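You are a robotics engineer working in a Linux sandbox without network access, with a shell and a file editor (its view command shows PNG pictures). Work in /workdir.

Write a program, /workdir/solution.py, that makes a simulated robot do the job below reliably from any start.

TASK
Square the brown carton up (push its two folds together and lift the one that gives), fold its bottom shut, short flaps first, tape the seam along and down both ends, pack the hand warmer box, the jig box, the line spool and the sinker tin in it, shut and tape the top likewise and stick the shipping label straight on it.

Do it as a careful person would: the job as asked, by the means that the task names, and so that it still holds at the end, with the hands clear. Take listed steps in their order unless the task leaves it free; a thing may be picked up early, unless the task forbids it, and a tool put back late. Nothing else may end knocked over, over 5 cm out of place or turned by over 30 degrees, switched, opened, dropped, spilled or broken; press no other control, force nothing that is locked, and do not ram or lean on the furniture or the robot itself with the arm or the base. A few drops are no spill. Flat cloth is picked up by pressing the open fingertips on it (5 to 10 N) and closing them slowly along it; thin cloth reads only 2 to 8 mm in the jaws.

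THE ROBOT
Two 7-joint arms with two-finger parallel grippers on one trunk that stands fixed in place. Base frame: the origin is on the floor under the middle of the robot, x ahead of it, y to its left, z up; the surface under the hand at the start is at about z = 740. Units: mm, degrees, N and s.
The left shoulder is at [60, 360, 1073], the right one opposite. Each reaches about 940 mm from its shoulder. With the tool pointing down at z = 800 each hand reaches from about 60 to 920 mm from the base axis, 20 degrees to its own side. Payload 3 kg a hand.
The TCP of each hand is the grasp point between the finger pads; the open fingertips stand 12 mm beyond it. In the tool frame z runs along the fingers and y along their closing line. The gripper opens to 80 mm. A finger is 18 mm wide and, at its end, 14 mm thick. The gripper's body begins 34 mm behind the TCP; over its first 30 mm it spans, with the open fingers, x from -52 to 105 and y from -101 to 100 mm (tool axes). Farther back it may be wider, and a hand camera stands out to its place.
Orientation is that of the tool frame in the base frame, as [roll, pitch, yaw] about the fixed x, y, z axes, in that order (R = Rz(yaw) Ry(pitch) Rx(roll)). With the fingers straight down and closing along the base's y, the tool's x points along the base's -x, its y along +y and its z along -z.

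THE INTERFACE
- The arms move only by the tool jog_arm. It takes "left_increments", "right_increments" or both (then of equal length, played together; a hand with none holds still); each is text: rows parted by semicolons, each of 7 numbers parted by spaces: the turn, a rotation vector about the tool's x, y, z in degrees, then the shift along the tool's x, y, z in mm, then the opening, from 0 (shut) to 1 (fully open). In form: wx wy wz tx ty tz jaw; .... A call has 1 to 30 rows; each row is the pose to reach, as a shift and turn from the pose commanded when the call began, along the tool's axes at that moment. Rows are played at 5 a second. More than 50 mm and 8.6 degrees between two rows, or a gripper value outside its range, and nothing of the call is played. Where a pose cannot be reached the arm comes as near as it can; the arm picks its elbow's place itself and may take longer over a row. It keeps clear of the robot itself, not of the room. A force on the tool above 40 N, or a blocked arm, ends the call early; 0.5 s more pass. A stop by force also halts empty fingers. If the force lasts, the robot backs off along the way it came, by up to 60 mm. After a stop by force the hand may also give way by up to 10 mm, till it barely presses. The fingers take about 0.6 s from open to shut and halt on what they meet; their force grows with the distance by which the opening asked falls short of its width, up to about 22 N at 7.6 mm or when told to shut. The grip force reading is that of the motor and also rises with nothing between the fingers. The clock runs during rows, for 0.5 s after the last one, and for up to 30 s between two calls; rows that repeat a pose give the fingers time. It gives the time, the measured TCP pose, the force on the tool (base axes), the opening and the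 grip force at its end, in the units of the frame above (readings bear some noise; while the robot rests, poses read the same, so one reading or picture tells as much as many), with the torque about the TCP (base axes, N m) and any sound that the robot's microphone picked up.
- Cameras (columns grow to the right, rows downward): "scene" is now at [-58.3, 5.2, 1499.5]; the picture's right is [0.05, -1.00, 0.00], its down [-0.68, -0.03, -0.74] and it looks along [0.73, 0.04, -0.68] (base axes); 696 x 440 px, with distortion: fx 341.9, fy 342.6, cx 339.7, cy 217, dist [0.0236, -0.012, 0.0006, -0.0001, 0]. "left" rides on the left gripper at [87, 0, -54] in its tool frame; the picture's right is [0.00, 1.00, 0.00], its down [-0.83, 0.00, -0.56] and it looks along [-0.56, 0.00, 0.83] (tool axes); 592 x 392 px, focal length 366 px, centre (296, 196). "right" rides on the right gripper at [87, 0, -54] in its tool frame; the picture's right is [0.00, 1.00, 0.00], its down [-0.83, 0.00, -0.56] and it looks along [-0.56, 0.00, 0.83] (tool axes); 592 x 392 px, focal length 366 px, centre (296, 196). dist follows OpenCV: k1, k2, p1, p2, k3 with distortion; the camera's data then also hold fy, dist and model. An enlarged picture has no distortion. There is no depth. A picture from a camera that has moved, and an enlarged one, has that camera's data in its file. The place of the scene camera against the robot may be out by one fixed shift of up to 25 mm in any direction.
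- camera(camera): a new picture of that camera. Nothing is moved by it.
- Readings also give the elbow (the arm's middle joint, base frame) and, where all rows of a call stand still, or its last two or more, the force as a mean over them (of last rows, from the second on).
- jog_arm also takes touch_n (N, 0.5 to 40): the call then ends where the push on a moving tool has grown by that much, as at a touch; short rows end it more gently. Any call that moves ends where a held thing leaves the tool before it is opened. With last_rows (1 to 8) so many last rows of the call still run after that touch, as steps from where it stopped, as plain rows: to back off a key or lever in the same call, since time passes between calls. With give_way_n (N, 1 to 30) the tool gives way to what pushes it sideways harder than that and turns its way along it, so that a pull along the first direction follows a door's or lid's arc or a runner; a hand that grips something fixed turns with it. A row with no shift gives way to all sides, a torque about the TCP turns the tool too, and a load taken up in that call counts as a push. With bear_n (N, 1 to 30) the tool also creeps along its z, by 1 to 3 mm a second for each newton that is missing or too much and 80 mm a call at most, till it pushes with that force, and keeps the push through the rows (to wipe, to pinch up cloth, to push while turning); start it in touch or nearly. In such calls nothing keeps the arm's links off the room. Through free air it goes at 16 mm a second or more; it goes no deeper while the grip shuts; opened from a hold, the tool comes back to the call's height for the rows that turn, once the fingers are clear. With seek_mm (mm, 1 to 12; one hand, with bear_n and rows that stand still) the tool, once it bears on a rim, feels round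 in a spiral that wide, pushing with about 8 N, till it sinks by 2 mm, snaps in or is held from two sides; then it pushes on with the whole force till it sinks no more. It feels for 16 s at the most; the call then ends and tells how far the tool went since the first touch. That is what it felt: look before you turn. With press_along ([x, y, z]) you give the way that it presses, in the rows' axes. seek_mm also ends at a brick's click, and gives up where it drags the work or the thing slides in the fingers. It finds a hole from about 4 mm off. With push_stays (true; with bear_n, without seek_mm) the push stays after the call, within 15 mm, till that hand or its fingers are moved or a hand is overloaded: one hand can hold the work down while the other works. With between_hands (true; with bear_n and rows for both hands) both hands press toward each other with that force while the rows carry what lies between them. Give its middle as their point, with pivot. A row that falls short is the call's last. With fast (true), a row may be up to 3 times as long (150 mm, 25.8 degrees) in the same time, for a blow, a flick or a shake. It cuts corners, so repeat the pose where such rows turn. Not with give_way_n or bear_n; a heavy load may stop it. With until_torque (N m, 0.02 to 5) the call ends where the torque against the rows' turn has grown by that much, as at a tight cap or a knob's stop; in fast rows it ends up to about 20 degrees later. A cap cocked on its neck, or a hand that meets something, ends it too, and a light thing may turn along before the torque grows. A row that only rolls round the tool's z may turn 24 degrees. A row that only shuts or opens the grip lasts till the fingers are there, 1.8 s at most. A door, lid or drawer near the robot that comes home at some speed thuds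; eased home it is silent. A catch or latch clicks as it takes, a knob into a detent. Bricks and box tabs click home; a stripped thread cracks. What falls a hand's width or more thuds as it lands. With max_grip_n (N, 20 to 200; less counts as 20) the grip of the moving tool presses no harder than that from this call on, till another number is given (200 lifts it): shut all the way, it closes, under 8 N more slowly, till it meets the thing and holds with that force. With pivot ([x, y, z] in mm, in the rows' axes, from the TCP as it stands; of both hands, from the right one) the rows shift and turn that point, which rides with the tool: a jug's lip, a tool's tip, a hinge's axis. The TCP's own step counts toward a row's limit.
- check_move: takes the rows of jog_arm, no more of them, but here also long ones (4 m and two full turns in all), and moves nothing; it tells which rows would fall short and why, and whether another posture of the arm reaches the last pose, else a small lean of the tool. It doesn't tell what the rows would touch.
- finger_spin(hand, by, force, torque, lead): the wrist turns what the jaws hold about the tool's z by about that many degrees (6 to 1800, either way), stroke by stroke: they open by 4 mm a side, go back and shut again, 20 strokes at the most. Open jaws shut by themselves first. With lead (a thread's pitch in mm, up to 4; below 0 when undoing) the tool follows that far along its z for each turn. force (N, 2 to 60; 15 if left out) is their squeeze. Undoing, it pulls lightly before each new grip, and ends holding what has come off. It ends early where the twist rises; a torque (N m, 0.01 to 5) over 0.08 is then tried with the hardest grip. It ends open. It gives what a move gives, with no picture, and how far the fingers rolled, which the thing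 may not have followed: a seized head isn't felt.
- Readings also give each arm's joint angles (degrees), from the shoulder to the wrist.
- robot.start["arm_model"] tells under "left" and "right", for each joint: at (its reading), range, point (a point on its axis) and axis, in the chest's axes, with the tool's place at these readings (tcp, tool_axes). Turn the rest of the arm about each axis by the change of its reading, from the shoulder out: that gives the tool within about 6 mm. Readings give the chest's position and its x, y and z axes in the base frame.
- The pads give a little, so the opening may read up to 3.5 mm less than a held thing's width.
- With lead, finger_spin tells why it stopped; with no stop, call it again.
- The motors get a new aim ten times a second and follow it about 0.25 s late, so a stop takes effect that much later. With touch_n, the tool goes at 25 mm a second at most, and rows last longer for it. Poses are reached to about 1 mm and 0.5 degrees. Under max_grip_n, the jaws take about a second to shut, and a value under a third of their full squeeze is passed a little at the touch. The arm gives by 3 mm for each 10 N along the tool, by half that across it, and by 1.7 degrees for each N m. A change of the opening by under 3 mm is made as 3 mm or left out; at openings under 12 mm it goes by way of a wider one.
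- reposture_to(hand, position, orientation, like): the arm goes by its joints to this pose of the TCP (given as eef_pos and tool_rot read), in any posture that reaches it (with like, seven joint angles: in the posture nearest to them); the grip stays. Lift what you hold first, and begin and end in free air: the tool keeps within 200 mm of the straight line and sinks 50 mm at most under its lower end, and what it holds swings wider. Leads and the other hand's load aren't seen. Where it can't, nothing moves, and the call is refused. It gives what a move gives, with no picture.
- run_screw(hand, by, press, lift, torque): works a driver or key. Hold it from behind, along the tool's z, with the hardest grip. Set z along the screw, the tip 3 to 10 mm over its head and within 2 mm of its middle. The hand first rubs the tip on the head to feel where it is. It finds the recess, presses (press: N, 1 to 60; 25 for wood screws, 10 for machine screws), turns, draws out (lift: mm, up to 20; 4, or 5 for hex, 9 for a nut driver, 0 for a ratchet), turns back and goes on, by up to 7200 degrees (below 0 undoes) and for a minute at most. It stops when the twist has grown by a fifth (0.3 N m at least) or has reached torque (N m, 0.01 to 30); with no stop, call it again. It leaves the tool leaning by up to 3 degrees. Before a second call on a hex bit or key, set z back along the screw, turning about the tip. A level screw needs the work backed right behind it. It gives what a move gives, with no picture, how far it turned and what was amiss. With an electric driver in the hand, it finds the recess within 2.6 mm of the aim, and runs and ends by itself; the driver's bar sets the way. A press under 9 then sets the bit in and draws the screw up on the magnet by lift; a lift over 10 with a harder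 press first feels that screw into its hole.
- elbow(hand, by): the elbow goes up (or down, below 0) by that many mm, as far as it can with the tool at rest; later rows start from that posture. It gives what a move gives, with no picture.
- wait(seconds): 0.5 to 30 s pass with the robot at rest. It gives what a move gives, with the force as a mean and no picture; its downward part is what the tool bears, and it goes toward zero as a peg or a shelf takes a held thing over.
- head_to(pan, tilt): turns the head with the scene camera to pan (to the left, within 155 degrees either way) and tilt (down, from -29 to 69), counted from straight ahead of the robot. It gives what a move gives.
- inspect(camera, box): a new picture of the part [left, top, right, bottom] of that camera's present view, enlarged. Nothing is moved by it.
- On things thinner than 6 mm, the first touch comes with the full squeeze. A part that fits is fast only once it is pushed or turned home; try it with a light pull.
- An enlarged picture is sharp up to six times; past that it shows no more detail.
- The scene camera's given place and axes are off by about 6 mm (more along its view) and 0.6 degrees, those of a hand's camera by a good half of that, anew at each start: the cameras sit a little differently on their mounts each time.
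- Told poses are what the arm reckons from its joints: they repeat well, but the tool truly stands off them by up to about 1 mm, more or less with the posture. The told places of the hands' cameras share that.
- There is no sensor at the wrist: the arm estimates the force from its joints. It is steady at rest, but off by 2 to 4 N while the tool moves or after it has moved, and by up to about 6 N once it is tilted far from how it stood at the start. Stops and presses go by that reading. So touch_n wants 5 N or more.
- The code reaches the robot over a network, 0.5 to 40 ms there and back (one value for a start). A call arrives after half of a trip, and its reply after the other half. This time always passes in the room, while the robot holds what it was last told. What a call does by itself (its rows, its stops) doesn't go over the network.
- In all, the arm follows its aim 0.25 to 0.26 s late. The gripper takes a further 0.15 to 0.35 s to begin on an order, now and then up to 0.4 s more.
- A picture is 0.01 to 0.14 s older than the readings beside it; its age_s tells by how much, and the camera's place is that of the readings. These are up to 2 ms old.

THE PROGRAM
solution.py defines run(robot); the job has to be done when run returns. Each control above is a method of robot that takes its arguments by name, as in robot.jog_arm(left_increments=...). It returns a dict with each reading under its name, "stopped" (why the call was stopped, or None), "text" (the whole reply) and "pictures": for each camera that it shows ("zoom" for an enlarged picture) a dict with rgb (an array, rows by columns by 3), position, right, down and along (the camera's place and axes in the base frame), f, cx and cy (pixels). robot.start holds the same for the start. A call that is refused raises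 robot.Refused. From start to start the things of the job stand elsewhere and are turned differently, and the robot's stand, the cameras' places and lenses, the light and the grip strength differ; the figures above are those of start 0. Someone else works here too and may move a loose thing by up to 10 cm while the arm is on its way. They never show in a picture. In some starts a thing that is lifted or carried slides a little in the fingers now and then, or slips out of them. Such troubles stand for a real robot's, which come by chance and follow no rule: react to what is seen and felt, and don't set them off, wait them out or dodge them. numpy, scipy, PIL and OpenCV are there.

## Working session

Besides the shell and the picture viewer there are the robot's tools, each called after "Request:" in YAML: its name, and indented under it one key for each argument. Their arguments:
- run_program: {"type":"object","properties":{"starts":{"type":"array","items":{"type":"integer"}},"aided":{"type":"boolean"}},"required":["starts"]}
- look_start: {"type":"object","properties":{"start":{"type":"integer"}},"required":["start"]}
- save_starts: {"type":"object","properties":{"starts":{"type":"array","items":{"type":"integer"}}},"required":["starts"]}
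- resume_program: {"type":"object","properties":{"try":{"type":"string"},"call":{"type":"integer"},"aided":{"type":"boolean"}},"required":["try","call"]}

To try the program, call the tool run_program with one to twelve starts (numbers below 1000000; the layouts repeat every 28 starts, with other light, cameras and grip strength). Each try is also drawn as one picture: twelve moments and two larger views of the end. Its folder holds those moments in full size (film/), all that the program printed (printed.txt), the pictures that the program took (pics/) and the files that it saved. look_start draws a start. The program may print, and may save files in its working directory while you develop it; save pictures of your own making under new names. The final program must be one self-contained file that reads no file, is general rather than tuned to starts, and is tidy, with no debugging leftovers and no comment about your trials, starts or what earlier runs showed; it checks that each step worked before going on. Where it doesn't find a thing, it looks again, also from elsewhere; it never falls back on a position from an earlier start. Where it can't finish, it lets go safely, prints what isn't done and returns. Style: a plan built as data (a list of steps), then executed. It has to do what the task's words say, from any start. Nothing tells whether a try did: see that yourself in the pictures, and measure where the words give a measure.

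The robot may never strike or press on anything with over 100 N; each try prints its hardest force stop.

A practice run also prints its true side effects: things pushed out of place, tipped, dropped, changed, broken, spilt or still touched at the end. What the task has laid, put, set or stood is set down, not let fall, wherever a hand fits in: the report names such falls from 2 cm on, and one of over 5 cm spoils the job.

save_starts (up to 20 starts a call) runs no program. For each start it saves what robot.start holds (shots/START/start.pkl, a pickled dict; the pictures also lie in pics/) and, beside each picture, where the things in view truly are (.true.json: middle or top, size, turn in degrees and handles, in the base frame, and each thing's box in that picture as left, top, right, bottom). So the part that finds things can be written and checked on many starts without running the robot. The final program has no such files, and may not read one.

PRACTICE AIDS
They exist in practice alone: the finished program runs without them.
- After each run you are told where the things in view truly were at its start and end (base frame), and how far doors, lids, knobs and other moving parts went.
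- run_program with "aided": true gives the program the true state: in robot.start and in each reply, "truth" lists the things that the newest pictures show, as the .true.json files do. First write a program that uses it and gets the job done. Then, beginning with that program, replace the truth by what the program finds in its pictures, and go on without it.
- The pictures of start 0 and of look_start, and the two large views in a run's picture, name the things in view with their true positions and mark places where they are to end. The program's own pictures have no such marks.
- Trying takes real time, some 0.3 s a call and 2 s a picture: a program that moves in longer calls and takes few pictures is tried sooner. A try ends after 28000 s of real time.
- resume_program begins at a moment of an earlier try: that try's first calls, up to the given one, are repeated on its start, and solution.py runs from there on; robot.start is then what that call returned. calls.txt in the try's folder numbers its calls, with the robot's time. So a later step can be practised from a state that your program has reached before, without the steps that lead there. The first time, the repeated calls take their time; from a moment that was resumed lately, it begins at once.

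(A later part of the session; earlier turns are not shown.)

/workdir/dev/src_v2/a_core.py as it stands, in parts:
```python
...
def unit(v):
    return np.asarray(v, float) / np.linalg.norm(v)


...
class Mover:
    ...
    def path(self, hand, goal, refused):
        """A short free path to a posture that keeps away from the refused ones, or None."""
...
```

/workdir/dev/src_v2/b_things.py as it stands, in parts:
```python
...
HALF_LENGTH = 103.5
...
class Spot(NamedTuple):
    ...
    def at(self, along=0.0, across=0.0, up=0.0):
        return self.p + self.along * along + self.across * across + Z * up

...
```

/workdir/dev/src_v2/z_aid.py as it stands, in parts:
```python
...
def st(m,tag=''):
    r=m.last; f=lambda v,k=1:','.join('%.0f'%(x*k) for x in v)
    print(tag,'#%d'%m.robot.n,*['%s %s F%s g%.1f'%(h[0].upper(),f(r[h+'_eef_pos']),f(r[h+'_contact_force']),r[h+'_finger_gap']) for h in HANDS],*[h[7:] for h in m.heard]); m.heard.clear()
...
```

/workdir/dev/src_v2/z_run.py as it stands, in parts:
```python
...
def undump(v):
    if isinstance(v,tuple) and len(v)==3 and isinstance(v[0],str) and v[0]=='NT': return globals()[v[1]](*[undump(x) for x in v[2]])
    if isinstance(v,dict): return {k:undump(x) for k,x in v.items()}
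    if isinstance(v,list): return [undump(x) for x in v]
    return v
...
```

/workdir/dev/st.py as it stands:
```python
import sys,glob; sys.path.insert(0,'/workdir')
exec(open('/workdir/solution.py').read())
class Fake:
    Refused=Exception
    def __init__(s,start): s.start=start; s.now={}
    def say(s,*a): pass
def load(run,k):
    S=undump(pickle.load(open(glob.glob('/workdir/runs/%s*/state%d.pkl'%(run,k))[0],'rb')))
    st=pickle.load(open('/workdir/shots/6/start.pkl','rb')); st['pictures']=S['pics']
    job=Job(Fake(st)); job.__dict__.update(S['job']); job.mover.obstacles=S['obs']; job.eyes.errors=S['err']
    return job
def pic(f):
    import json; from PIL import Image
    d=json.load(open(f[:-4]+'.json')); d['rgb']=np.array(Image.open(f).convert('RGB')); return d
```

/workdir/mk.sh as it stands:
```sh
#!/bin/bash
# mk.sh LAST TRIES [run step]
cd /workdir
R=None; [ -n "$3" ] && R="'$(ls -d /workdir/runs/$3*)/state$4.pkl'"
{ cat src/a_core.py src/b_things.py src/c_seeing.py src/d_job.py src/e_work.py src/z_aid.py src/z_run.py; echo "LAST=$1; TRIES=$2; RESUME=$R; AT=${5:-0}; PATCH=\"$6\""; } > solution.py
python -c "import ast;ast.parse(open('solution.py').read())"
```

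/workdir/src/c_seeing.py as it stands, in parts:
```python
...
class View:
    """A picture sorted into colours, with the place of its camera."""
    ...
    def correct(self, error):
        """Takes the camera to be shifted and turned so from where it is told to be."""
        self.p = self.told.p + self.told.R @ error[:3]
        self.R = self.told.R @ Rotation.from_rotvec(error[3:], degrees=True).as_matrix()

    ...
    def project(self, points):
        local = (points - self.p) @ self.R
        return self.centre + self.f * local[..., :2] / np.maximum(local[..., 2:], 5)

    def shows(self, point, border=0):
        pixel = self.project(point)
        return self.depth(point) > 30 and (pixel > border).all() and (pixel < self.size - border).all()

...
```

```bash
cd /workdir && grep -n "TAIL *=\|TAIL,.*=\|LAST_LEAN.*=" src/b_things.py | head -3; grep -n "def gun_pose" -A12 src/b_things.py; cat > solution.py <<'E'
import numpy as np
from scipy.spatial.transform import Rotation
def run(robot):
    r=robot.start
    def shot():
        robot.inspect(camera='scene',box=[215,215,345,315]); robot.camera(camera='right')
    shot()
    for k in range(18):
        R=Rotation.from_euler('xyz',r['right_tool_rot'],degrees=True).as_matrix()
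        d=R.T@np.array([0,0,-2.0])
        r=robot.jog_arm(right_increments='0 0 0 %.2f %.2f %.2f 0'%tuple(d))
        h=[l for l in r['text'].split('\n') if l.startswith('heard')]
        print(k,np.round(r['right_eef_pos']),np.round(r['right_contact_force']),h)
        if 'snap' in str(h): shot()
    shot()
E
grep "^52[0-2] " runs/091_start100/log.txt | cut -c1-150
```

```text
306:END, TAIL = HALF_LENGTH + ROLLER_RADIUS, -47.0
307:FIRST_LEAN, SEAM_LEAN, LAST_LEAN = -5.0, 25.0, -68.0
315:            dict(right=[gun(-END - 18, TAIL, FIRST_LEAN)], step=20),
297:def gun_pose(carton, along, up, lean, push=(0.0, 0.0)):
298-    """The hand's pose for a place of the roller's axis over the seam, pressed on by push."""
299-    R = frame(np.cross(Z, carton.along), x=carton.along * sind(lean) - Z * cosd(lean))
300-    lever = R @ (ROLLER - GUN_GRASP.p)
301-    force = carton.along * push[0] + Z * push[1]
302-    give = force * 0.22 + np.cross(np.cross(lever, force), lever) * 2.97e-5
303-    return Pose(carton.at(along, 0, 53 + up) - lever + give, R @ GUN_GRASP.R, 0.0)
304-
305-
306-END, TAIL = HALF_LENGTH + ROLLER_RADIUS, -47.0
307-FIRST_LEAN, SEAM_LEAN, LAST_LEAN = -5.0, 25.0, -68.0
308-
309-
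520 t889 jog r30 q11,50,60,116,-130,94,60 | L 650,26,861 F0,-2,23 g0 R 486,163,940 F0,1,-4 g23 | heard: rip
521 t890 jog r1 q10,52,61,116,-131,94,60 | L 650,26,861 F1,-1,23 g0 R 487,163,935 F-1,3,-4 g23 | heard: rip
522 t892 jog r7 q13,54,58,115,-133,95,62 | L 650,26,861 F1,-2,23 g0 R 487,163,904 F-3,2,-3 g23 | heard: rip, snap, rip
```

Request:
resume_program:
  try: "091_start100"
  call: 521

```text
start 100: the program ran to its end; ended at 903 s after 24 calls; force stops 0; side effects: parcel left top is still touched; parcel front top is still touched; parcel gun is still touched; sinker tin was let fall 2 cm into its place; picture: runs/092_start100/film.png
truly, at the start (base frame, mm): brown carton middle [661.0, -128.0, 742.0], turned -94.0 degrees; hand warmer box middle [726.0, 51.0, 757.0], turned 23.0 degrees; brown carton inside top [617.0, -125.0, 818.0], turned -94.0 degrees; jig box middle [682.0, 162.0, 753.0], turned -63.0 degrees; line spool middle [579.0, 145.0, 752.0], turned -45.0 degrees; sinker tin middle [678.0, 290.0, 754.0], turned 6.0 degrees; shipping label middle [851.0, 141.0, 815.0], turned -108.0 degrees; brown carton back bottom flap middle [563.0, -272.0, 751.0], turned to 0.0 degrees (shut 90.0, open 0.0); brown carton back wall middle [651.0, -277.0, 751.0], turned to 178.0 degrees (shut 90.0, open 0.0); brown carton right bottom flap middle [565.0, -297.0, 744.0], turned to -0.0 degrees (shut 90.0, open 0.0); brown carton back top flap middle [740.0, -283.0, 751.0], turned to 0.0 degrees (shut 90.0, open 0.0); brown carton front bottom flap middle [573.0, -122.0, 742.0], turned to 0.0 degrees (shut 90.0, open 0.0); brown carton left bottom flap middle [578.0, -97.0, 748.0], turned to 0.0 degrees (shut 90.0, open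 0.0); brown carton left wall middle [663.0, -103.0, 748.0], turned to 2.0 degrees (shut 90.0, open 0.0); brown carton front top flap middle [750.0, -134.0, 742.0], turned to 0.0 degrees (shut 90.0, open 0.0); brown carton left top flap middle [748.0, -108.0, 748.0], turned to 0.0 degrees (shut 90.0, open 0.0)
truly, at the end (base frame, mm): brown carton middle [696.0, -28.0, 792.0], turned -60.0 degrees; hand warmer box middle [612.0, -8.0, 764.0], turned -132.0 degrees; jig box middle [643.0, -123.0, 760.0], turned 48.0 degrees; line spool middle [585.0, -79.0, 758.0], turned 1.0 degrees; sinker tin middle [670.0, -53.0, 759.0], turned -118.0 degrees; shipping label middle [851.0, 141.0, 815.0], turned -108.0 degrees; brown carton left top flap middle [598.0, -11.0, 839.0], turned to 90.8 degrees (shut 90.0, open 0.0); blue tape gun middle [518.0, 122.0, 893.0], turned -60.0 degrees; brown carton front top flap middle [663.0, -47.0, 843.0], turned to 90.3 degrees (shut 90.0, open 0.0); brown carton left wall middle [579.0, 22.0, 792.0], turned to 89.6 degrees (shut 90.0, open 0.0); brown carton back top flap middle [596.0, -86.0, 843.0], turned to 90.2 degrees (shut 90.0, open 0.0); brown carton front bottom flap middle [663.0, -47.0, 742.0], turned to 90.0 degrees (shut 90.0, open 0.0); brown carton back wall middle [563.0, -105.0, 793.0], turned to 90.5 degrees (shut 90.0, open 0.0); label feeder middle [876.0, 133.0, 777.0], turned -108.0 degrees
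truly, parts that move: brown carton back bottom flap turns from 90 (shut) to 0 (open) degrees: 0 at the start, -2.9 to 90.3 on the way, 90 at the end; brown carton back wall turns from 90 (shut) to 0 (open) degrees: 178 at the start, 45 to 178 on the way, 90.5 at the end; brown carton right bottom flap turns from 90 (shut) to 0 (open) degrees: -0 at the start, -0 to 143.2 on the way, 89.7 at the end; brown carton back top flap turns from 90 (shut) to 0 (open) degrees: 0 at the start, -86.7 to 90.3 on the way, 90.2 at the end; brown carton front bottom flap turns from 90 (shut) to 0 (open) degrees: 0 at the start, 0 to 90.3 on the way, 90 at the end; brown carton left bottom flap turns from 90 (shut) to 0 (open) degrees: 0 at the start, 0 to 138.6 on the way, 89.7 at the end; brown carton left wall turns from 90 (shut) to 0 (open) degrees: 2 at the start, 2 to 135.1 on the way, 89.6 at the end; brown carton front top flap turns from 90 (shut) to 0 (open) degrees: 0 at the start, -84.9 to 90.3 on the way, 90.3 at the end
0 [487. 162. 932.] [-2.  4. -5.] []
1 [487. 163. 931.] [-3.  3. -4.] []
2 [487. 163. 928.] [-3.  3. -4.] []
3 [487. 163. 927.] [-3.  2. -4.] []
4 [487. 163. 925.] [-2.  3. -3.] []
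5 [487. 163. 923.] [-3.  3. -4.] []
6 [488. 163. 921.] [-3.  4. -5.] []
7 [488. 163. 919.] [-3.  3. -4.] ['heard: rip']
8 [488. 163. 917.] [-2.  4. -4.] []
9 [487. 162. 915.] [-2.  4. -3.] []
10 [487. 162. 913.] [-2.  5. -2.] []
11 [487. 162. 911.] [-2.  4. -2.] []
12 [487. 162. 909.] [-2.  4. -2.] []
13 [487. 162. 907.] [-3.  4. -2.] []
14 [487. 162. 905.] [-2.  4. -3.] ['heard: snap, rip']
15 [487. 162. 903.] [-1.  3. -3.] []
16 [487. 162. 900.] [-0.  3. -4.] []
17 [487. 162. 899.] [-0.  5. -4.] []
```

```bash
cd /workdir && ./mk.sh 99 8; ls runs/092_start100/pics | grep png | tail -6; python - <<'E'
from PIL import Image,ImageEnhance
import glob
def last(d,n): return sorted(glob.glob(d+'/pics/*.png'),key=lambda f:int(f.split('/')[-1].split('_')[0]))[-n:]
fs=last('/workdir/runs/092_start100',6)
W=Image.new('RGB',(1500,760))
for k,f in enumerate(fs):
    W.paste(ImageEnhance.Brightness(Image.open(f).convert('RGB').resize((500,380),Image.LANCZOS)).enhance(1.3),(500*(k//2),380*(k%2)))
W.save('/workdir/pics/m.png')
E
```

```text
573_zoom.png
574_right.png
591_zoom.png
592_right.png
596_zoom.png
597_right.png
```

View /workdir/pics/m.png

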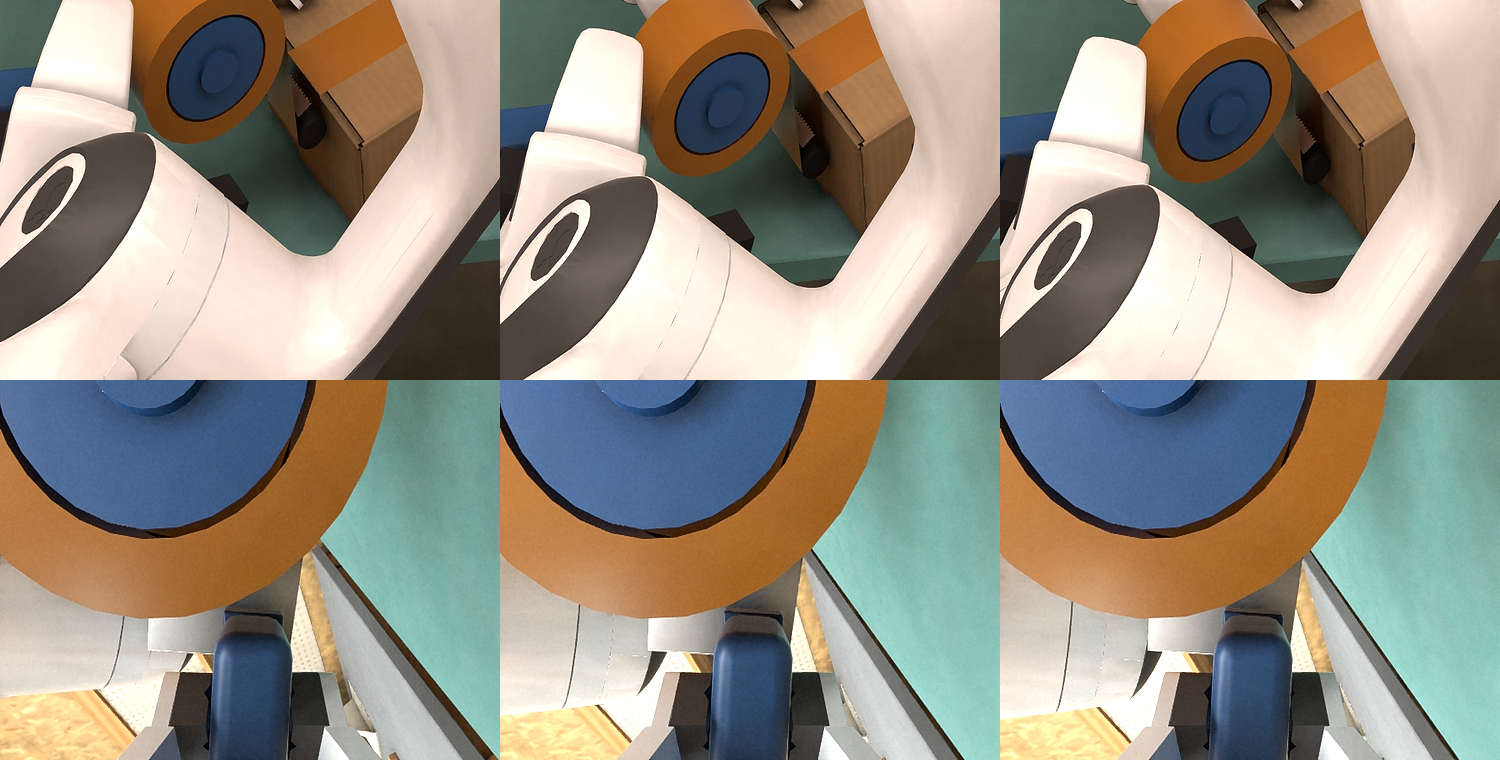

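```bash
cd /workdir && ls pics | head -80 | tr '\n' ' '; cat > solution.py <<'E'
import numpy as np
def run(robot):
    robot.head_to(pan=-12,tilt=40)
    robot.camera(camera='scene')
    robot.inspect(camera='scene',box=[310,110,470,240])
    robot.inspect(camera='scene',box=[340,130,440,205])
E
grep -n "^22[0-9] \|^23[0-9] " runs/091_start100/log.txt | grep "ins\|cam" | cut -c1-120;  grep -n "^5[34][0-9] \|^55[0-2]" runs/091_start100/log.txt | grep "ins\|cam" | cut -c1-120
```

```text
m.png m1.png m2.png 281:230 t0 cam {'camera': 'right'} |  | taken
287:235 t0 ins {'camera': 'scene', 'box': [193, 97, 460, 302]} |  | 2.16 times; it has an f, cx and cy of its own
288:236 t0 ins {'camera': 'left', 'box': [104, 87, 489, 383]} |  | 1.32 times; it has an f, cx and cy of its own
289:237 t0 ins {'camera': 'right', 'box': [93, 78, 487, 380]} |  | 1.30 times; it has an f, cx and cy of its own
664:542 t0 cam {'camera': 'right'} |  | taken
670:547 t0 ins {'camera': 'scene', 'box': [207, 122, 460, 316]} |  | 2.28 times; it has an f, cx and cy of its own
671:548 t0 ins {'camera': 'left', 'box': [119, 69, 472, 340]} |  | 1.45 times; it has an f, cx and cy of its own
672:549 t0 ins {'camera': 'right', 'box': [98, 45, 473, 333]} |  | 1.36 times; it has an f, cx and cy of its own
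688:552 t0 cam {'camera': 'right'} |  | taken
```

Request:
resume_program:
  try: "091_start100"
  call: 12

```text
start 100: the program ran to its end; ended at 14 s after 4 calls; force stops 0; side effects: none; picture: runs/093_start100/film.png
truly, at the start (base frame, mm): brown carton middle [661.0, -128.0, 742.0], turned -94.0 degrees; hand warmer box middle [726.0, 51.0, 757.0], turned 23.0 degrees; brown carton inside top [617.0, -125.0, 818.0], turned -94.0 degrees; jig box middle [682.0, 162.0, 753.0], turned -63.0 degrees; line spool middle [579.0, 145.0, 752.0], turned -45.0 degrees; sinker tin middle [678.0, 290.0, 754.0], turned 6.0 degrees; shipping label middle [851.0, 141.0, 815.0], turned -108.0 degrees; brown carton back bottom flap middle [563.0, -272.0, 751.0], turned to 0.0 degrees (shut 90.0, open 0.0); brown carton back wall middle [651.0, -277.0, 751.0], turned to 178.0 degrees (shut 90.0, open 0.0); brown carton right bottom flap middle [565.0, -297.0, 744.0], turned to -0.0 degrees (shut 90.0, open 0.0); brown carton back top flap middle [740.0, -283.0, 751.0], turned to 0.0 degrees (shut 90.0, open 0.0); brown carton front bottom flap middle [573.0, -122.0, 742.0], turned to 0.0 degrees (shut 90.0, open 0.0); brown carton left bottom flap middle [578.0, -97.0, 748.0], turned to 0.0 degrees (shut 90.0, open 0.0); brown carton left wall middle [663.0, -103.0, 748.0], turned to 2.0 degrees (shut 90.0, open 0.0); brown carton front top flap middle [750.0, -134.0, 742.0], turned to 0.0 degrees (shut 90.0, open 0.0); brown carton left top flap middle [748.0, -108.0, 748.0], turned to 0.0 degrees (shut 90.0, open 0.0)
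truly, at the end (base frame, mm): brown carton middle [661.0, -128.0, 742.0], turned -94.0 degrees; hand warmer box middle [726.0, 51.0, 757.0], turned 23.0 degrees; brown carton inside top [617.0, -125.0, 818.0], turned -94.0 degrees; jig box middle [682.0, 162.0, 753.0], turned -63.0 degrees; line spool middle [579.0, 145.0, 752.0], turned -45.0 degrees; sinker tin middle [678.0, 290.0, 754.0], turned 6.0 degrees; shipping label middle [851.0, 141.0, 815.0], turned -108.0 degrees
truly, parts that move: brown carton back bottom flap turns from 90 (shut) to 0 (open) degrees: 0 at the start, 0 to 0 on the way, 0 at the end; brown carton back wall turns from 90 (shut) to 0 (open) degrees: 178 at the start, 178 to 178 on the way, 178 at the end; brown carton right bottom flap turns from 90 (shut) to 0 (open) degrees: -0 at the start, -0 to -0 on the way, -0 at the end; brown carton back top flap turns from 90 (shut) to 0 (open) degrees: 0 at the start, 0 to 0 on the way, 0 at the end; brown carton front bottom flap turns from 90 (shut) to 0 (open) degrees: 0 at the start, 0 to 0 on the way, 0 at the end; brown carton left bottom flap turns from 90 (shut) to 0 (open) degrees: 0 at the start, 0 to 0 on the way, 0 at the end; brown carton left wall turns from 90 (shut) to 0 (open) degrees: 2 at the start, 2 to 2 on the way, 2 at the end; brown carton front top flap turns from 90 (shut) to 0 (open) degrees: 0 at the start, 0 to 0 on the way, 0 at the end
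```

```bash
cd /workdir && ./mk.sh 99 8; cat > dev/endwall.py <<'E'
import sys,re; sys.path.insert(0,'/workdir/dev')
exec(open('/workdir/dev/st.py').read())
from PIL import Image,ImageEnhance,ImageDraw
def wall(run,k):
    """end walls, rectified, as seen at the last look before step k"""
    job=load(run,k); d=glob.glob('/workdir/runs/%s*'%run)[0]
    S=undump(pickle.load(open(d+'/state%d.pkl'%k,'rb')))
    L=open(d+'/log.txt').read().split('\n')
    cs=[(int(l.split()[0]),re.search("'(left|right|scene)'",l)[1]) for l in L if re.match(r'\d+ t\d+ (ins|cam)',l)]
    fs=sorted(glob.glob(d+'/pics/*.png'),key=lambda f:int(f.split('/')[-1].split('_')[0]))[-len(cs):]
    views=[]
    for (c,h),f in zip(cs,fs):
        if S['n']-14<c<=S['n']:
            v=View(h,pic(f),job.eyes.frames[h].tint); v.correct(job.eyes.errors[h]); v.raw=pic(f)['rgb']; views.append(v)
    c=job.carton; out=[]
    for side in (1,-1):
        mid=c.at(HALF_LENGTH*side)
        v=max((v for v in views if v.shows(mid,20)),key=lambda v:unit(v.p-mid)@c.along*side)
        g=np.array([[c.at(HALF_LENGTH*side,a,u) for a in np.arange(-45,45,.5)] for u in np.arange(60,-60,-.5)])
        px=np.float32(v.project(g.reshape(-1,3)).reshape(*g.shape[:2],2))-0.5
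        im=cv2.remap(v.raw,px[...,0],px[...,1],cv2.INTER_CUBIC)
        im=Image.fromarray(np.uint8(np.clip(im*(200/np.percentile(im[40:200,...,0],90)),0,255))); D=ImageDraw.Draw(im)
        for mm in range(0,107,10): D.line((0,14+2*mm,6,14+2*mm),fill='blue')
        D.text((10,0),'%s s%d %s'%(run[-8:],k,'L' if side>0 else 'R'),fill='white'); out.append(im)
    return out
ims=[im for a in sys.argv[1:] for im in wall(a.split(':')[0],int(a.split(':')[1]))]
W=Image.new('RGB',(184*min(len(ims),8),244*((len(ims)+7)//8)))
for k,im in enumerate(ims): W.paste(im,(184*(k%8),244*(k//8)))
W.save('/workdir/pics/m.png')
E
python dev/endwall.py 091_start100:7 091_start100:18 091_start101:7 091_start101:18 091_start97:7 091_start97:18 091_start99:7 091_start99:18; python - <<'E'
from PIL import Image
import glob
f=sorted(glob.glob('/workdir/runs/093_start100/pics/*.png'),key=lambda f:int(f.split('/')[-1].split('_')[0]))
Image.open(f[-2]).convert('RGB').resize((900,731),Image.LANCZOS).save('/workdir/pics/m1.png')
E
```

```text
(no output)
```

View /workdir/pics/m.png

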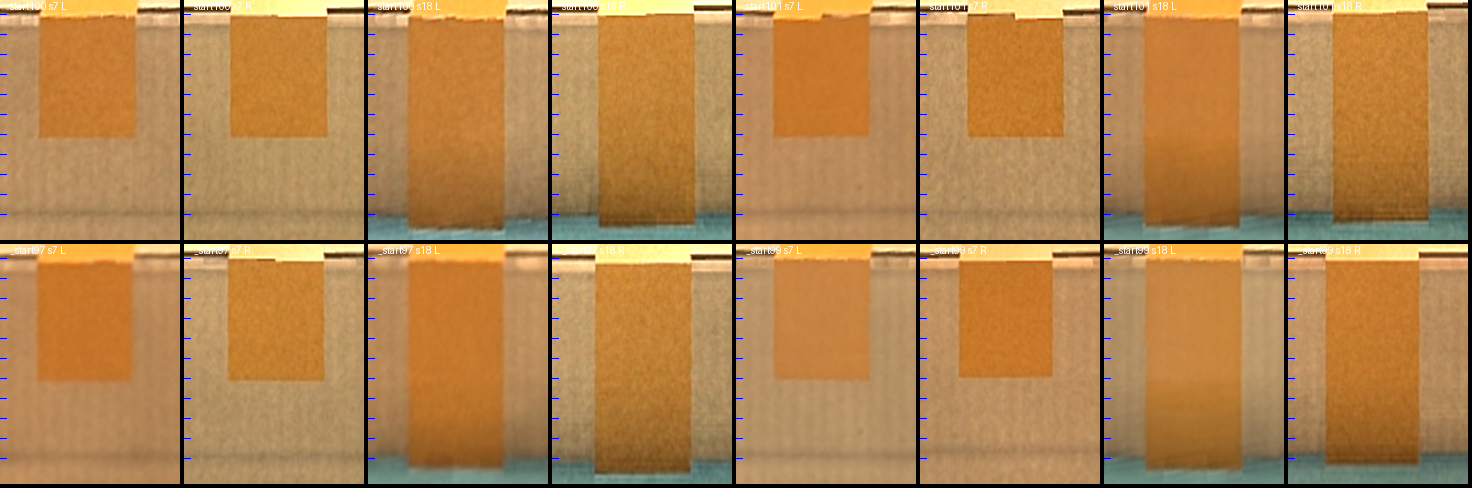

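View /workdir/pics/m1.png

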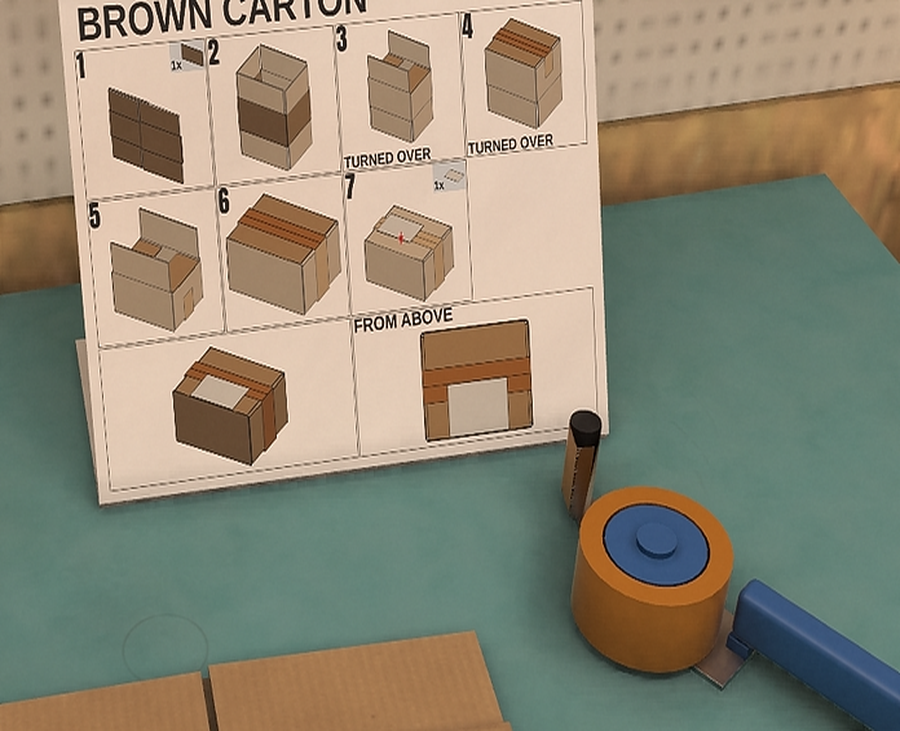

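```bash
cd /workdir && wc -l src/* && cat fin.sh && grep -n "has_heard\|heard" src/*
```

```text
   635 src/a_core.py
   538 src/b_things.py
   380 src/c_seeing.py
   261 src/d_job.py
   866 src/e_work.py
    11 src/f_run.py
    51 src/z_aid.py
    76 src/z_run.py
  2818 total
#!/bin/bash
cd /workdir
cat src/a_core.py src/b_things.py src/c_seeing.py src/d_job.py src/e_work.py src/f_run.py | grep -v "^ *if DEV:" > solution.py
python -c "import ast;ast.parse(open('solution.py').read())"
src/a_core.py:358:        self.heard = []
src/a_core.py:383:        self.heard += [line for line in reply["text"].split("\n") if line.startswith("heard")]
src/a_core.py:385:    def has_heard(self, sound):
src/a_core.py:386:        return any(sound in line for line in self.heard)
src/e_work.py:582:        mover.heard.clear()
src/e_work.py:586:            if not mover.has_heard("rip"):
src/e_work.py:589:        if not mover.has_heard("rip"):
src/e_work.py:603:        mover.heard.clear()
src/e_work.py:605:            if not mover.has_heard("snap"):
src/z_aid.py:38:    print(tag,'#%d'%m.robot.n,*['%s %s F%s g%.1f'%(h[0].upper(),f(r[h+'_eef_pos']),f(r[h+'_contact_force']),r[h+'_finger_gap']) for h in HANDS],*[h[7:] for h in m.heard]); m.heard.clear()
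src/z_run.py:65:        print('%d@%d'%(k,n0),*sorted(set(h[7:].replace('a ','') for h in job.mover.heard)),*([job.site.p[:2],round(job.site.yaw)] if k==1 else []),end='; '); job.mover.heard.clear()
src/z_run.py:72:        if np.linalg.norm(f(s.aim['right']))<170: print('   ro',f(s.measured('right')).round().astype(int),'aim',f(s.aim['right']).round().astype(int),'F',F.round().astype(int),'g',s.gap('right'),*[l[7:] for l in s.last['text'].split('\n') if l.startswith('heard')])
```

```bash
cd /workdir && sed -n 470,680p src/e_work.py
```

```text
        if elsewhere:
            self.make_room(carried(self.carton, place, flat_box), squaring_room(place, offset, 0))
            self.rework(lambda flat: drag_script(flat, place), spot=place)
            place, offset, elsewhere = self.squaring_place()
        if elsewhere:
            raise Trouble("the flat carton isn't where it can be squared up")
        first = self.form.corner * (self.form.corner > 8)
        self.make_room(squaring_room(place, offset, first))
        script = self.ready(lambda flat: squaring_script(flat, offset, first), Form(LYING))
        flat = self.carton.level(TABLE)
        self.mover.perform(script[:1], True)
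        if not self.carton_unmoved():
            raise Trouble("the carton has been moved")
        self.mover.perform(script[1:3], True)
        if not self.mover.shift("right", flat.along * 28, touch=6, step=4):
            raise Trouble("the fingers missed the carton's folds")
        travel = (self.mover.aim["right"].p - fold_lift(flat, offset, first).p) @ flat.along
        self.mover.perform(raise_fold(flat, flat._replace(p=flat.at(travel + 9)), offset, first), True)
        self.arrive()
        self.see_carton()
        if not 80 < self.form.corner < 100:
            raise Trouble("the carton's corners are at %.0f degrees" % self.form.corner)

    def stand(self, z):
        def assess(spot):
            return min(self.standing_place(spot)[0], self.slide_leans(spot)[0])

        if self.form.z == LYING and self.standing_place(self.carton)[0] < (0 if z == UPRIGHT else -6):
            spot = self.first_fit(self.lying_places(self.site), assess, 3, 12)[1]
            if spot:
                self.slide(spot)
        if self.form.z == LYING:
            spot = (self.standing_place(self.carton)[1] or self.site).level(z)
            self.make_room(carried(self.carton, spot))
            self.rework(lambda carton: stand_script(carton, spot), Form(z), spot)
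        if self.form.z != z:
            raise Trouble("the carton doesn't stand")

    def lay_down(self):
        if self.form.z == INVERTED:
            if self.lying_place(self.carton)[0] < 3:
                self.centre()
            spot = self.lying_place(self.carton)[1]
            if not spot:
                raise NoRoom("there is no place to lay the carton")
            self.make_room(carried(self.carton, spot), footprint(lying_box(spot)))
            self.rework(lambda carton: tumble_script(carton, spot), Form(LYING, 90, 90, 90), spot)
        if self.form.z != LYING:
            raise Trouble("the carton doesn't lie on its side")

    def slide_leans(self, spot):
        """The best margin for sliding the carton to a spot, and the hands' leans for it."""
        def worth(leans):
            script = slide_script(self.carton, spot, leans)
            room = np.vstack([sweep(script), carried(self.carton, spot)[-99:]])
            return min(self.margin(script), gap_to(room, self.fixtures()))
        spot, lowest = spot.level(self.form.z), self.flaps[1::2].min()
        leans = () if lowest < -15 else (45, 25) if lowest > 60 and self.form.z != LYING else (45,)
        return max(((worth(pair), pair) for pair in itertools.product(leans, repeat=2)), default=(-math.inf, None))

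    def slide(self, spot):
        spot, leans = spot.level(self.form.z), self.slide_leans(spot)[1]
        self.make_room(carried(self.carton, spot))
        self.rework(lambda carton: slide_script(carton, spot, leans, 3 + len(self.packed)), spot=spot)

    def centre(self, script_for=None, load=None):
        """Takes the carton back to its site if it has strayed, unless the script has room and reach as it is."""
        site = self.site.level(self.form.z)
        strayed = max(math.dist(self.carton.p, site.p) / 22, abs(self.carton.yaw - site.yaw) / 8)
        if strayed < 0.5:
            return
        if script_for and strayed < 2 and self.on_table(self.carton.p) > 70:
            script, self.mover.load["right"] = script_for(self.carton), load
            margin, self.mover.load["right"] = self.margin(script), None
            if gap_to(sweep(script), self.fixtures()) > 6 and margin > 3:
                return
        if self.form.z == INVERTED and self.flaps.max() < 25:
            if self.margin(carry_script(self.carton, site)) > -4:
                self.make_room(carried(self.carton, site))
                self.rework(lambda carton: carry_script(carton, site), spot=site)
        elif self.slide_leans(site)[0] > -4:
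            self.slide(site)

    def spread(self, long):
        kind, angles = ("long", slice(0, 4, 2)) if long else ("short", slice(1, 4, 2))
        most = LONG_SPREAD if long else SHORT_SPREAD
        if self.flaps[angles].max() > -33:
            self.centre()
            self.rework(lambda carton: spread_script(carton, long, most), self.form._replace(**{kind: -0.57 * most}))
        if self.flaps[angles].max() > -33:
            raise Trouble("the %s flaps don't stay apart" % kind)

    def fold(self, long):
        def script_for(carton):
            return script(carton, min(self.flaps[angles].min(), 0))

        kind, angles = ("long", slice(0, 4, 2)) if long else ("short", slice(1, 4, 2))
        script, rest, least = (long_flaps_script, 52, 35) if long else (short_flaps_script, 87, 65)
        if self.flaps[angles].min() < least:
            self.centre(script_for)
            self.rework(script_for, self.form._replace(**{kind: rest}))
        if self.flaps[angles].min() < least:
            raise Trouble("the %s flaps don't stay folded" % kind)

    def roll_tape(self):
        """Runs the gun over the seam, feeling for the first end and keeping the roller pressed on."""
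        mover = self.mover
        self.ready(taping_script, self.form._replace(long=90, short=90))
        self.check_hold("right")
        if DEV: print('drift %.0f'%drift(self.gun_seen, self.eyes.whole("right")),end=' ')
        if drift(self.gun_seen, self.eyes.whole("right")) > 9:
            raise Trouble("the tape gun has slid in the fingers")
        mover.heard.clear()
        mover.perform(tape_start_script(self.carton)[1:], True)
        carton = self.felt(self.carton, -self.carton.along)
        for push in (11, 14, 17):
            if not mover.has_heard("rip"):
                if DEV: print('push',push,end=' ')
                self.roll(*tape_press_script(carton, push))
        if not mover.has_heard("rip"):
            mover.shift("right", carton.along * -40, step=8)
            raise Trouble("the tape's end doesn't stick")
        for k in range(len(tape_run_script(carton))):
            line = tape_run_script(carton)[k]
            climb, normal = line.pop("climb", False), line.pop("feel", None)
            rolled = self.roll(line)
            for _ in range(4 * climb):
                if (self.roller(mover.aim["right"]) - self.roller(mover.measured("right"))) @ carton.along > 5:
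                    carton = carton._replace(p=carton.at(up=2.5))
                    if DEV: print('climb',end=' ')
                    mover.shift("right", Z * 2.5)
            if rolled and normal is not None:
                carton = self.felt(carton, normal)
        mover.heard.clear()
        for line in cut_script(carton):
            if not mover.has_heard("snap"):
                if DEV: print('c',end='')
                self.roll(line)
        mover.perform(tape_end_script(carton), True)
        self.arrive()

    def roll(self, line):
        """Plays a line of the taping; False if the roller caught. The tape ties the gun down, so it goes on."""
        mover = self.mover
        try:
            mover.move(**line)
        except Trouble:
            self.check_hold("right")
            return False
        return mover.gap("right") < GUN_WIDTH + 3.5

    @staticmethod
    def roller(hand):
        return hand.p + hand.R @ GUN_GRASP.R.T @ (ROLLER - GUN_GRASP.p)

    def felt(self, carton, normal):
        """The carton, shifted so that its face with this normal lies against the roller."""
        roller = self.roller(self.mover.measured("right"))
        beyond = (roller - carton.p) @ normal - (53 + ROLLER_RADIUS if normal[2] else END)
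        if DEV: print('%.1f'%beyond,end=' ')
        shift = (carton.p + normal * beyond - self.carton.p) @ yawed(carton.yaw)
        return carton._replace(p=self.carton.p + yawed(carton.yaw) @ np.clip(shift, (-17, 0, -6), (12, 0, 10)))

    def bare_places(self):
        """Those parts of the seam and of the ends that show no tape."""
        views = self.see_carton()
        carton = self.carton
        places = {"the seam at %d" % along: (Z, [carton.at(along + step, 0, 53) for step in (-4, 0, 4)])
                  for along in range(-90, 91, 20)}
        for side, name in ((1, "left"), (-1, "right")):
            places["the %s end" % name] = (carton.along * side,
                                           [carton.at(HALF_LENGTH * side, 0, 53 - down) for down in (24, 28, 32)])
        bare = []
        for name, (normal, points) in places.items():
            def squareness(view):
                return unit(view.p - points[1]) @ normal if view.shows(points[1], 20) else -1
            if max(map(squareness, views)) < 0.5:
                hand = "left" if (points[1] - carton.p) @ carton.along > 0 else "right"
                views.append(self.look_from(hand, points[1], bearing(carton.p - points[1]), 330, (50, 40)))
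            view = max(views, key=squareness)
            middle, beside = (view.saturation([point + carton.across * off for point in points for off in offs])
                              for offs in ((-9, -4, 4, 9), (-52, -44, 44, 52)))
            if DEV: self.mover.robot.say('sat',name,'%.0f'%(100*(middle-beside)))
            if middle - beside < 0.07:
                bare.append(name)
        return bare

    def tape(self):
        if self.form.long < 80 or self.bare_places():
            self.centre(taping_script, gun_load(GUN_GRASP))
            self.make_room(sweep(taping_script(self.carton)))
            self.take(GUN)
            self.roll_tape()
            self.mover.park("left")
            self.put_down(GUN)
        bare = self.bare_places()
        if bare or self.form.long < 80:
            raise Trouble("there is no tape on " + ", ".join(bare or ["the flaps"]))

    def return_gun(self):
        self.glance()
        if not self.gun_at_home:
            self.take(GUN)
            self.put(GUN, self.gun_home)

    def is_inside(self, name):
        view = self.look_from("left", self.carton.p, self.carton.yaw - 90, 330, (12, 20))
        rows, columns = np.nonzero(view.mask(ITEMS[name].colour))
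        points = view.on_level(np.column_stack([columns, rows]), TABLE + 30)
        inside = standing_box(self.carton.p, self.carton.yaw, 200, 150, 100).distance(points) == 0
        return inside.sum() * (view.depth(self.carton.p - Z * 25) / view.f) ** 2 > 150
```

```bash
cd /workdir && sed -n 345,470p src/a_core.py
```

```text
        way = way[next(k for k in range(len(way) - 1, 0, -1) if k == 1 or free(way[0], way[k])):]
        short.append(way[0])
    return short


# ---------------------------------------------------------------- moving the robot

class Mover:
    """Plays poses on the robot, and plans postures and free paths among known obstacles."""

    def __init__(self, robot):
        self.robot = robot
        self.last = robot.start
        self.heard = []
        self.obstacles = {}
        self.load = dict.fromkeys(HANDS)
        self.aim = {hand: self.measured(hand).opened(min(1.0, self.gap(hand) / 80)) for hand in HANDS}
        self.rng, self.variety = np.random.default_rng(0), 0.0

    def whim(self, count):
        """Chance additions to the worths of some options, so that what keeps failing is tried in other ways."""
        return self.rng.normal(0, self.variety, count)

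    def measured(self, hand):
        R = Rotation.from_euler("xyz", self.last[hand + "_tool_rot"], degrees=True).as_matrix()
        return Pose(vec(*self.last[hand + "_eef_pos"]), R)

    def joints(self, hand):
        return vec(*self.last[hand + "_joint angles"])

    def force(self, hand):
        return vec(*self.last[hand + "_contact_force"])

    def gap(self, hand):
        return self.last[hand + "_finger_gap"]

    def note(self, reply):
        self.last = reply
        self.heard += [line for line in reply["text"].split("\n") if line.startswith("heard")]

    def has_heard(self, sound):
        return any(sound in line for line in self.heard)

    def settle(self, hands):
        for hand in hands:
            self.aim[hand] = self.measured(hand).opened(self.aim[hand].jaw)

    def wait(self, seconds):
        self.note(self.robot.wait(seconds=seconds))

    def move(self, step=45, turn=8, touch=None, **ways):
        """Moves hands through their poses, in step with each other; True if a touch ended it."""
        rows = {hand: [] for hand in ways}
        reached = {hand: self.aim[hand] for hand in ways}
        for poses in zip(*ways.values()):
            legs = {hand: between(reached[hand], pose, step, turn) for hand, pose in zip(ways, poses)}
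            count = max(map(len, legs.values()))
            for hand, leg in legs.items():
                rows[hand] += leg + leg[-1:] * (count - len(leg))
                reached[hand] = leg[-1]
        for first in range(0, len(rows[next(iter(ways))]), 30):
            if self.play({hand: way[first:first + 30] for hand, way in rows.items()}, touch):
                return True
        return False

    def play(self, rows, touch):
        request = {} if touch is None else {"touch_n": touch}
        for hand, way in rows.items():
            p, R, _ = self.aim[hand]
            numbers = [[*Rotation.from_matrix(R.T @ row.R).as_rotvec(degrees=True),
                        *R.T @ (row.p - p), row.jaw] for row in way]
            request[hand + "_increments"] = "; ".join(
                " ".join("%.3f" % number for number in row) for row in numbers)
        self.note(self.robot.jog_arm(**request))
        for hand, way in rows.items():
            self.aim[hand] = way[-1]
        stopped = self.last["stopped"]
        if stopped and "as much as was asked" in stopped:
            self.settle(rows)
            return True
        if stopped:
            self.settle(HANDS if "limit" in stopped else rows)
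            raise Trouble(stopped.split("(the")[0])
        for hand in rows:
            slack = 8 + 0.6 * np.linalg.norm(self.force(hand))
            measured = self.measured(hand)
            if (np.linalg.norm(measured.p - self.aim[hand].p) > slack
                    or angle_between(measured.R, self.aim[hand].R) > 6):
                self.settle([hand])
                raise Trouble("the %s hand fell short of its pose" % hand)
        return False

    def shift(self, hand, by, **options):
        return self.move(**{hand: [self.aim[hand].moved(by)]}, **options)

    def grip(self, **jaws):
        """Sets openings and gives the fingers their time."""
        if any(self.aim[hand].jaw != jaw for hand, jaw in jaws.items()):
            self.move(**{hand: [self.aim[hand].opened(jaw)] * 4 for hand, jaw in jaws.items()})

    def boxes(self, ignore=()):
        return ROOM + [box for name, boxes in self.obstacles.items() if name not in ignore
                       for box in boxes]

    def tool_balls(self, hand, allowance=0.0):
        balls, load = hand_balls(self.aim[hand].jaw), self.load[hand]
        return balls if load is None else np.vstack([balls, load - (0, 0, 0, allowance)])

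    def body(self, hand, joints=None, allowance=0.0):
        joints = self.joints(hand) if joints is None else joints
        return ARMS[hand].balls(joints, self.tool_balls(hand, allowance))

    def tracks(self, hand, poses, keep=8):
        """The best few joint tracks through poses, as (worth, margin, track)."""
        arm = ARMS[hand]
        starts = arm.postures(poses[0])
        if not len(starts):
            return []
        tracks, miss = arm.follow(starts, poses)
        flat = tracks.reshape(-1, 7)
        centres, radii = arm.balls(flat, hand_balls(0))
        links = centres[:, :LINK_COUNT], radii[:LINK_COUNT]
        room = np.minimum(clearances(*links, self.boxes(ignore=(CARTON,))).min(-1),
                          clearances(*links, self.boxes()).min(-1) + FOLDED_AWAY)
        margin = np.minimum(arm.ease(flat), room - 5).reshape(len(starts), -1).min(1)
        margin -= np.maximum(miss - 3, 0) * 5
```

```bash
cd /workdir && grep -n "def tape_run_script" -A42 src/b_things.py; grep -n "TAIL" src/*; grep -h "heard" runs/*091*/*/log.txt 2>/dev/null | head; ls; ls runs | tail -5
```

```text
324:def tape_run_script(carton):
325-    """Rolls up one end, along the seam and down the other end.
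326-
327-    The gun leans against the face that it rolls on, so that the wrist's give keeps the push even;
328-    it stays upright till it has climbed the first corner, where a leaning gun would dig in.
329-    After a line with feel, the roller shows where the face with that normal truly is."""
330-    def gun(*place):
331-        return gun_pose(carton, *place)
332-
333-    def corner(side, leans, pushes, lead):
334-        """Round the long flaps' ends, and round the end wall's rim, which lies a little lower."""
335-        poses = []
336-        for angle in (0, 10, 20, 30, 45, 59, 61, 75, 90)[::side]:
337-            out = vec(side * sind(angle), cosd(angle))
338-            edge = vec(side * 100, 0) if angle < 60 else vec(side * HALF_LENGTH, -6)
339-            lean, push = (np.interp(angle, (0, 45, 90), values) for values in (leans, pushes))
340-            poses.append(gun(*(edge + ROLLER_RADIUS * out), lean, vec(lead * cosd(angle), 0) - push * out))
341-        return poses
342-
343-    def seam(start, end):
344-        return [gun(s, ROLLER_RADIUS, np.interp(s, [-80, -48], [FIRST_LEAN, SEAM_LEAN]),
345-                    (np.interp(s, [-96, -48], [4.5, 0]), np.interp(s, [-80, -48], [-11, -9])))
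346-                for s in np.linspace(start, end, round((end - start) / (4 if start < -50 else 8)) + 1)[1:]]
347-    return [dict(right=[gun(-END, z, FIRST_LEAN, (np.interp(z, [-16, -8], [11, 6]), 0))
348-                        for z in np.linspace(TAIL, -10, 8)]),
349-            dict(right=corner(-1, [FIRST_LEAN] * 3, (10, 8, 6), 4.5) + seam(-100, -94), climb=True, feel=Z),
350-            dict(right=seam(-94, -87), climb=True, feel=Z), dict(right=seam(-87, -80), climb=True, feel=Z),
351-            dict(right=seam(-80, -48), feel=Z), dict(right=seam(-48, -36)),
352-            dict(left=[seam_hold(carton, 25)], step=10), dict(left=[side_hold(carton, 25)]),
353-            dict(left=[side_hold(carton, 8)], step=8), dict(left=[side_hold(carton, -10)], step=3),
354-            dict(right=seam(-36, 20), feel=Z), dict(right=seam(20, 92), feel=Z),
355-            dict(right=corner(1, (SEAM_LEAN, 3, -50), (9, 13, 18), 0) + [gun(END, -12, LAST_LEAN, (-19, 0))],
356-                 turn=4, feel=carton.along),
357-            dict(right=[gun(END, -14, LAST_LEAN, (-10, 0))], feel=carton.along),
358-            dict(right=[gun(END, z, LAST_LEAN, (-9, 0)) for z in np.linspace(-16, TAIL + 3, 7)])]
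359-
360-
361-def cut_script(carton):
362-    """Tips the gun, a little in each line, so that its blade cuts the tape."""
363-    return [dict(right=[gun_pose(carton, END - max(lean + 38, 0) / 2, TAIL, lean, (-4, 0))], turn=2)
364-            for lean in (-52, -48, -45, -42, -39, -36, -32, -28)]
365-
366-
src/b_things.py:306:END, TAIL = HALF_LENGTH + ROLLER_RADIUS, -47.0
src/b_things.py:313:    return [dict(left=[seam_hold(carton, 90)], right=[gun(-END - 45, TAIL + 20, FIRST_LEAN)]),
src/b_things.py:315:            dict(right=[gun(-END - 18, TAIL, FIRST_LEAN)], step=20),
src/b_things.py:316:            dict(right=[gun(-END, TAIL, FIRST_LEAN, (6, 0))], step=4)]
src/b_things.py:321:    return [dict(right=[gun_pose(carton, -END, TAIL + up, FIRST_LEAN, (push, 0)) for up in (0, 0, 2, 2, 0)])]
src/b_things.py:348:                        for z in np.linspace(TAIL, -10, 8)]),
src/b_things.py:358:            dict(right=[gun(END, z, LAST_LEAN, (-9, 0)) for z in np.linspace(-16, TAIL + 3, 7)])]
src/b_things.py:363:    return [dict(right=[gun_pose(carton, END - max(lean + 38, 0) / 2, TAIL, lean, (-4, 0))], turn=2)
src/b_things.py:368:    return [dict(right=[gun_pose(carton, END + 35, TAIL, -45)], step=5),
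dev
fin.sh
ksearch.py
lay.py
mk.sh
mont.py
pics
runs
shots
solution.py
src
start0
tab.py
util.py
091_start97
091_start98
091_start99
092_start100
093_start100
```

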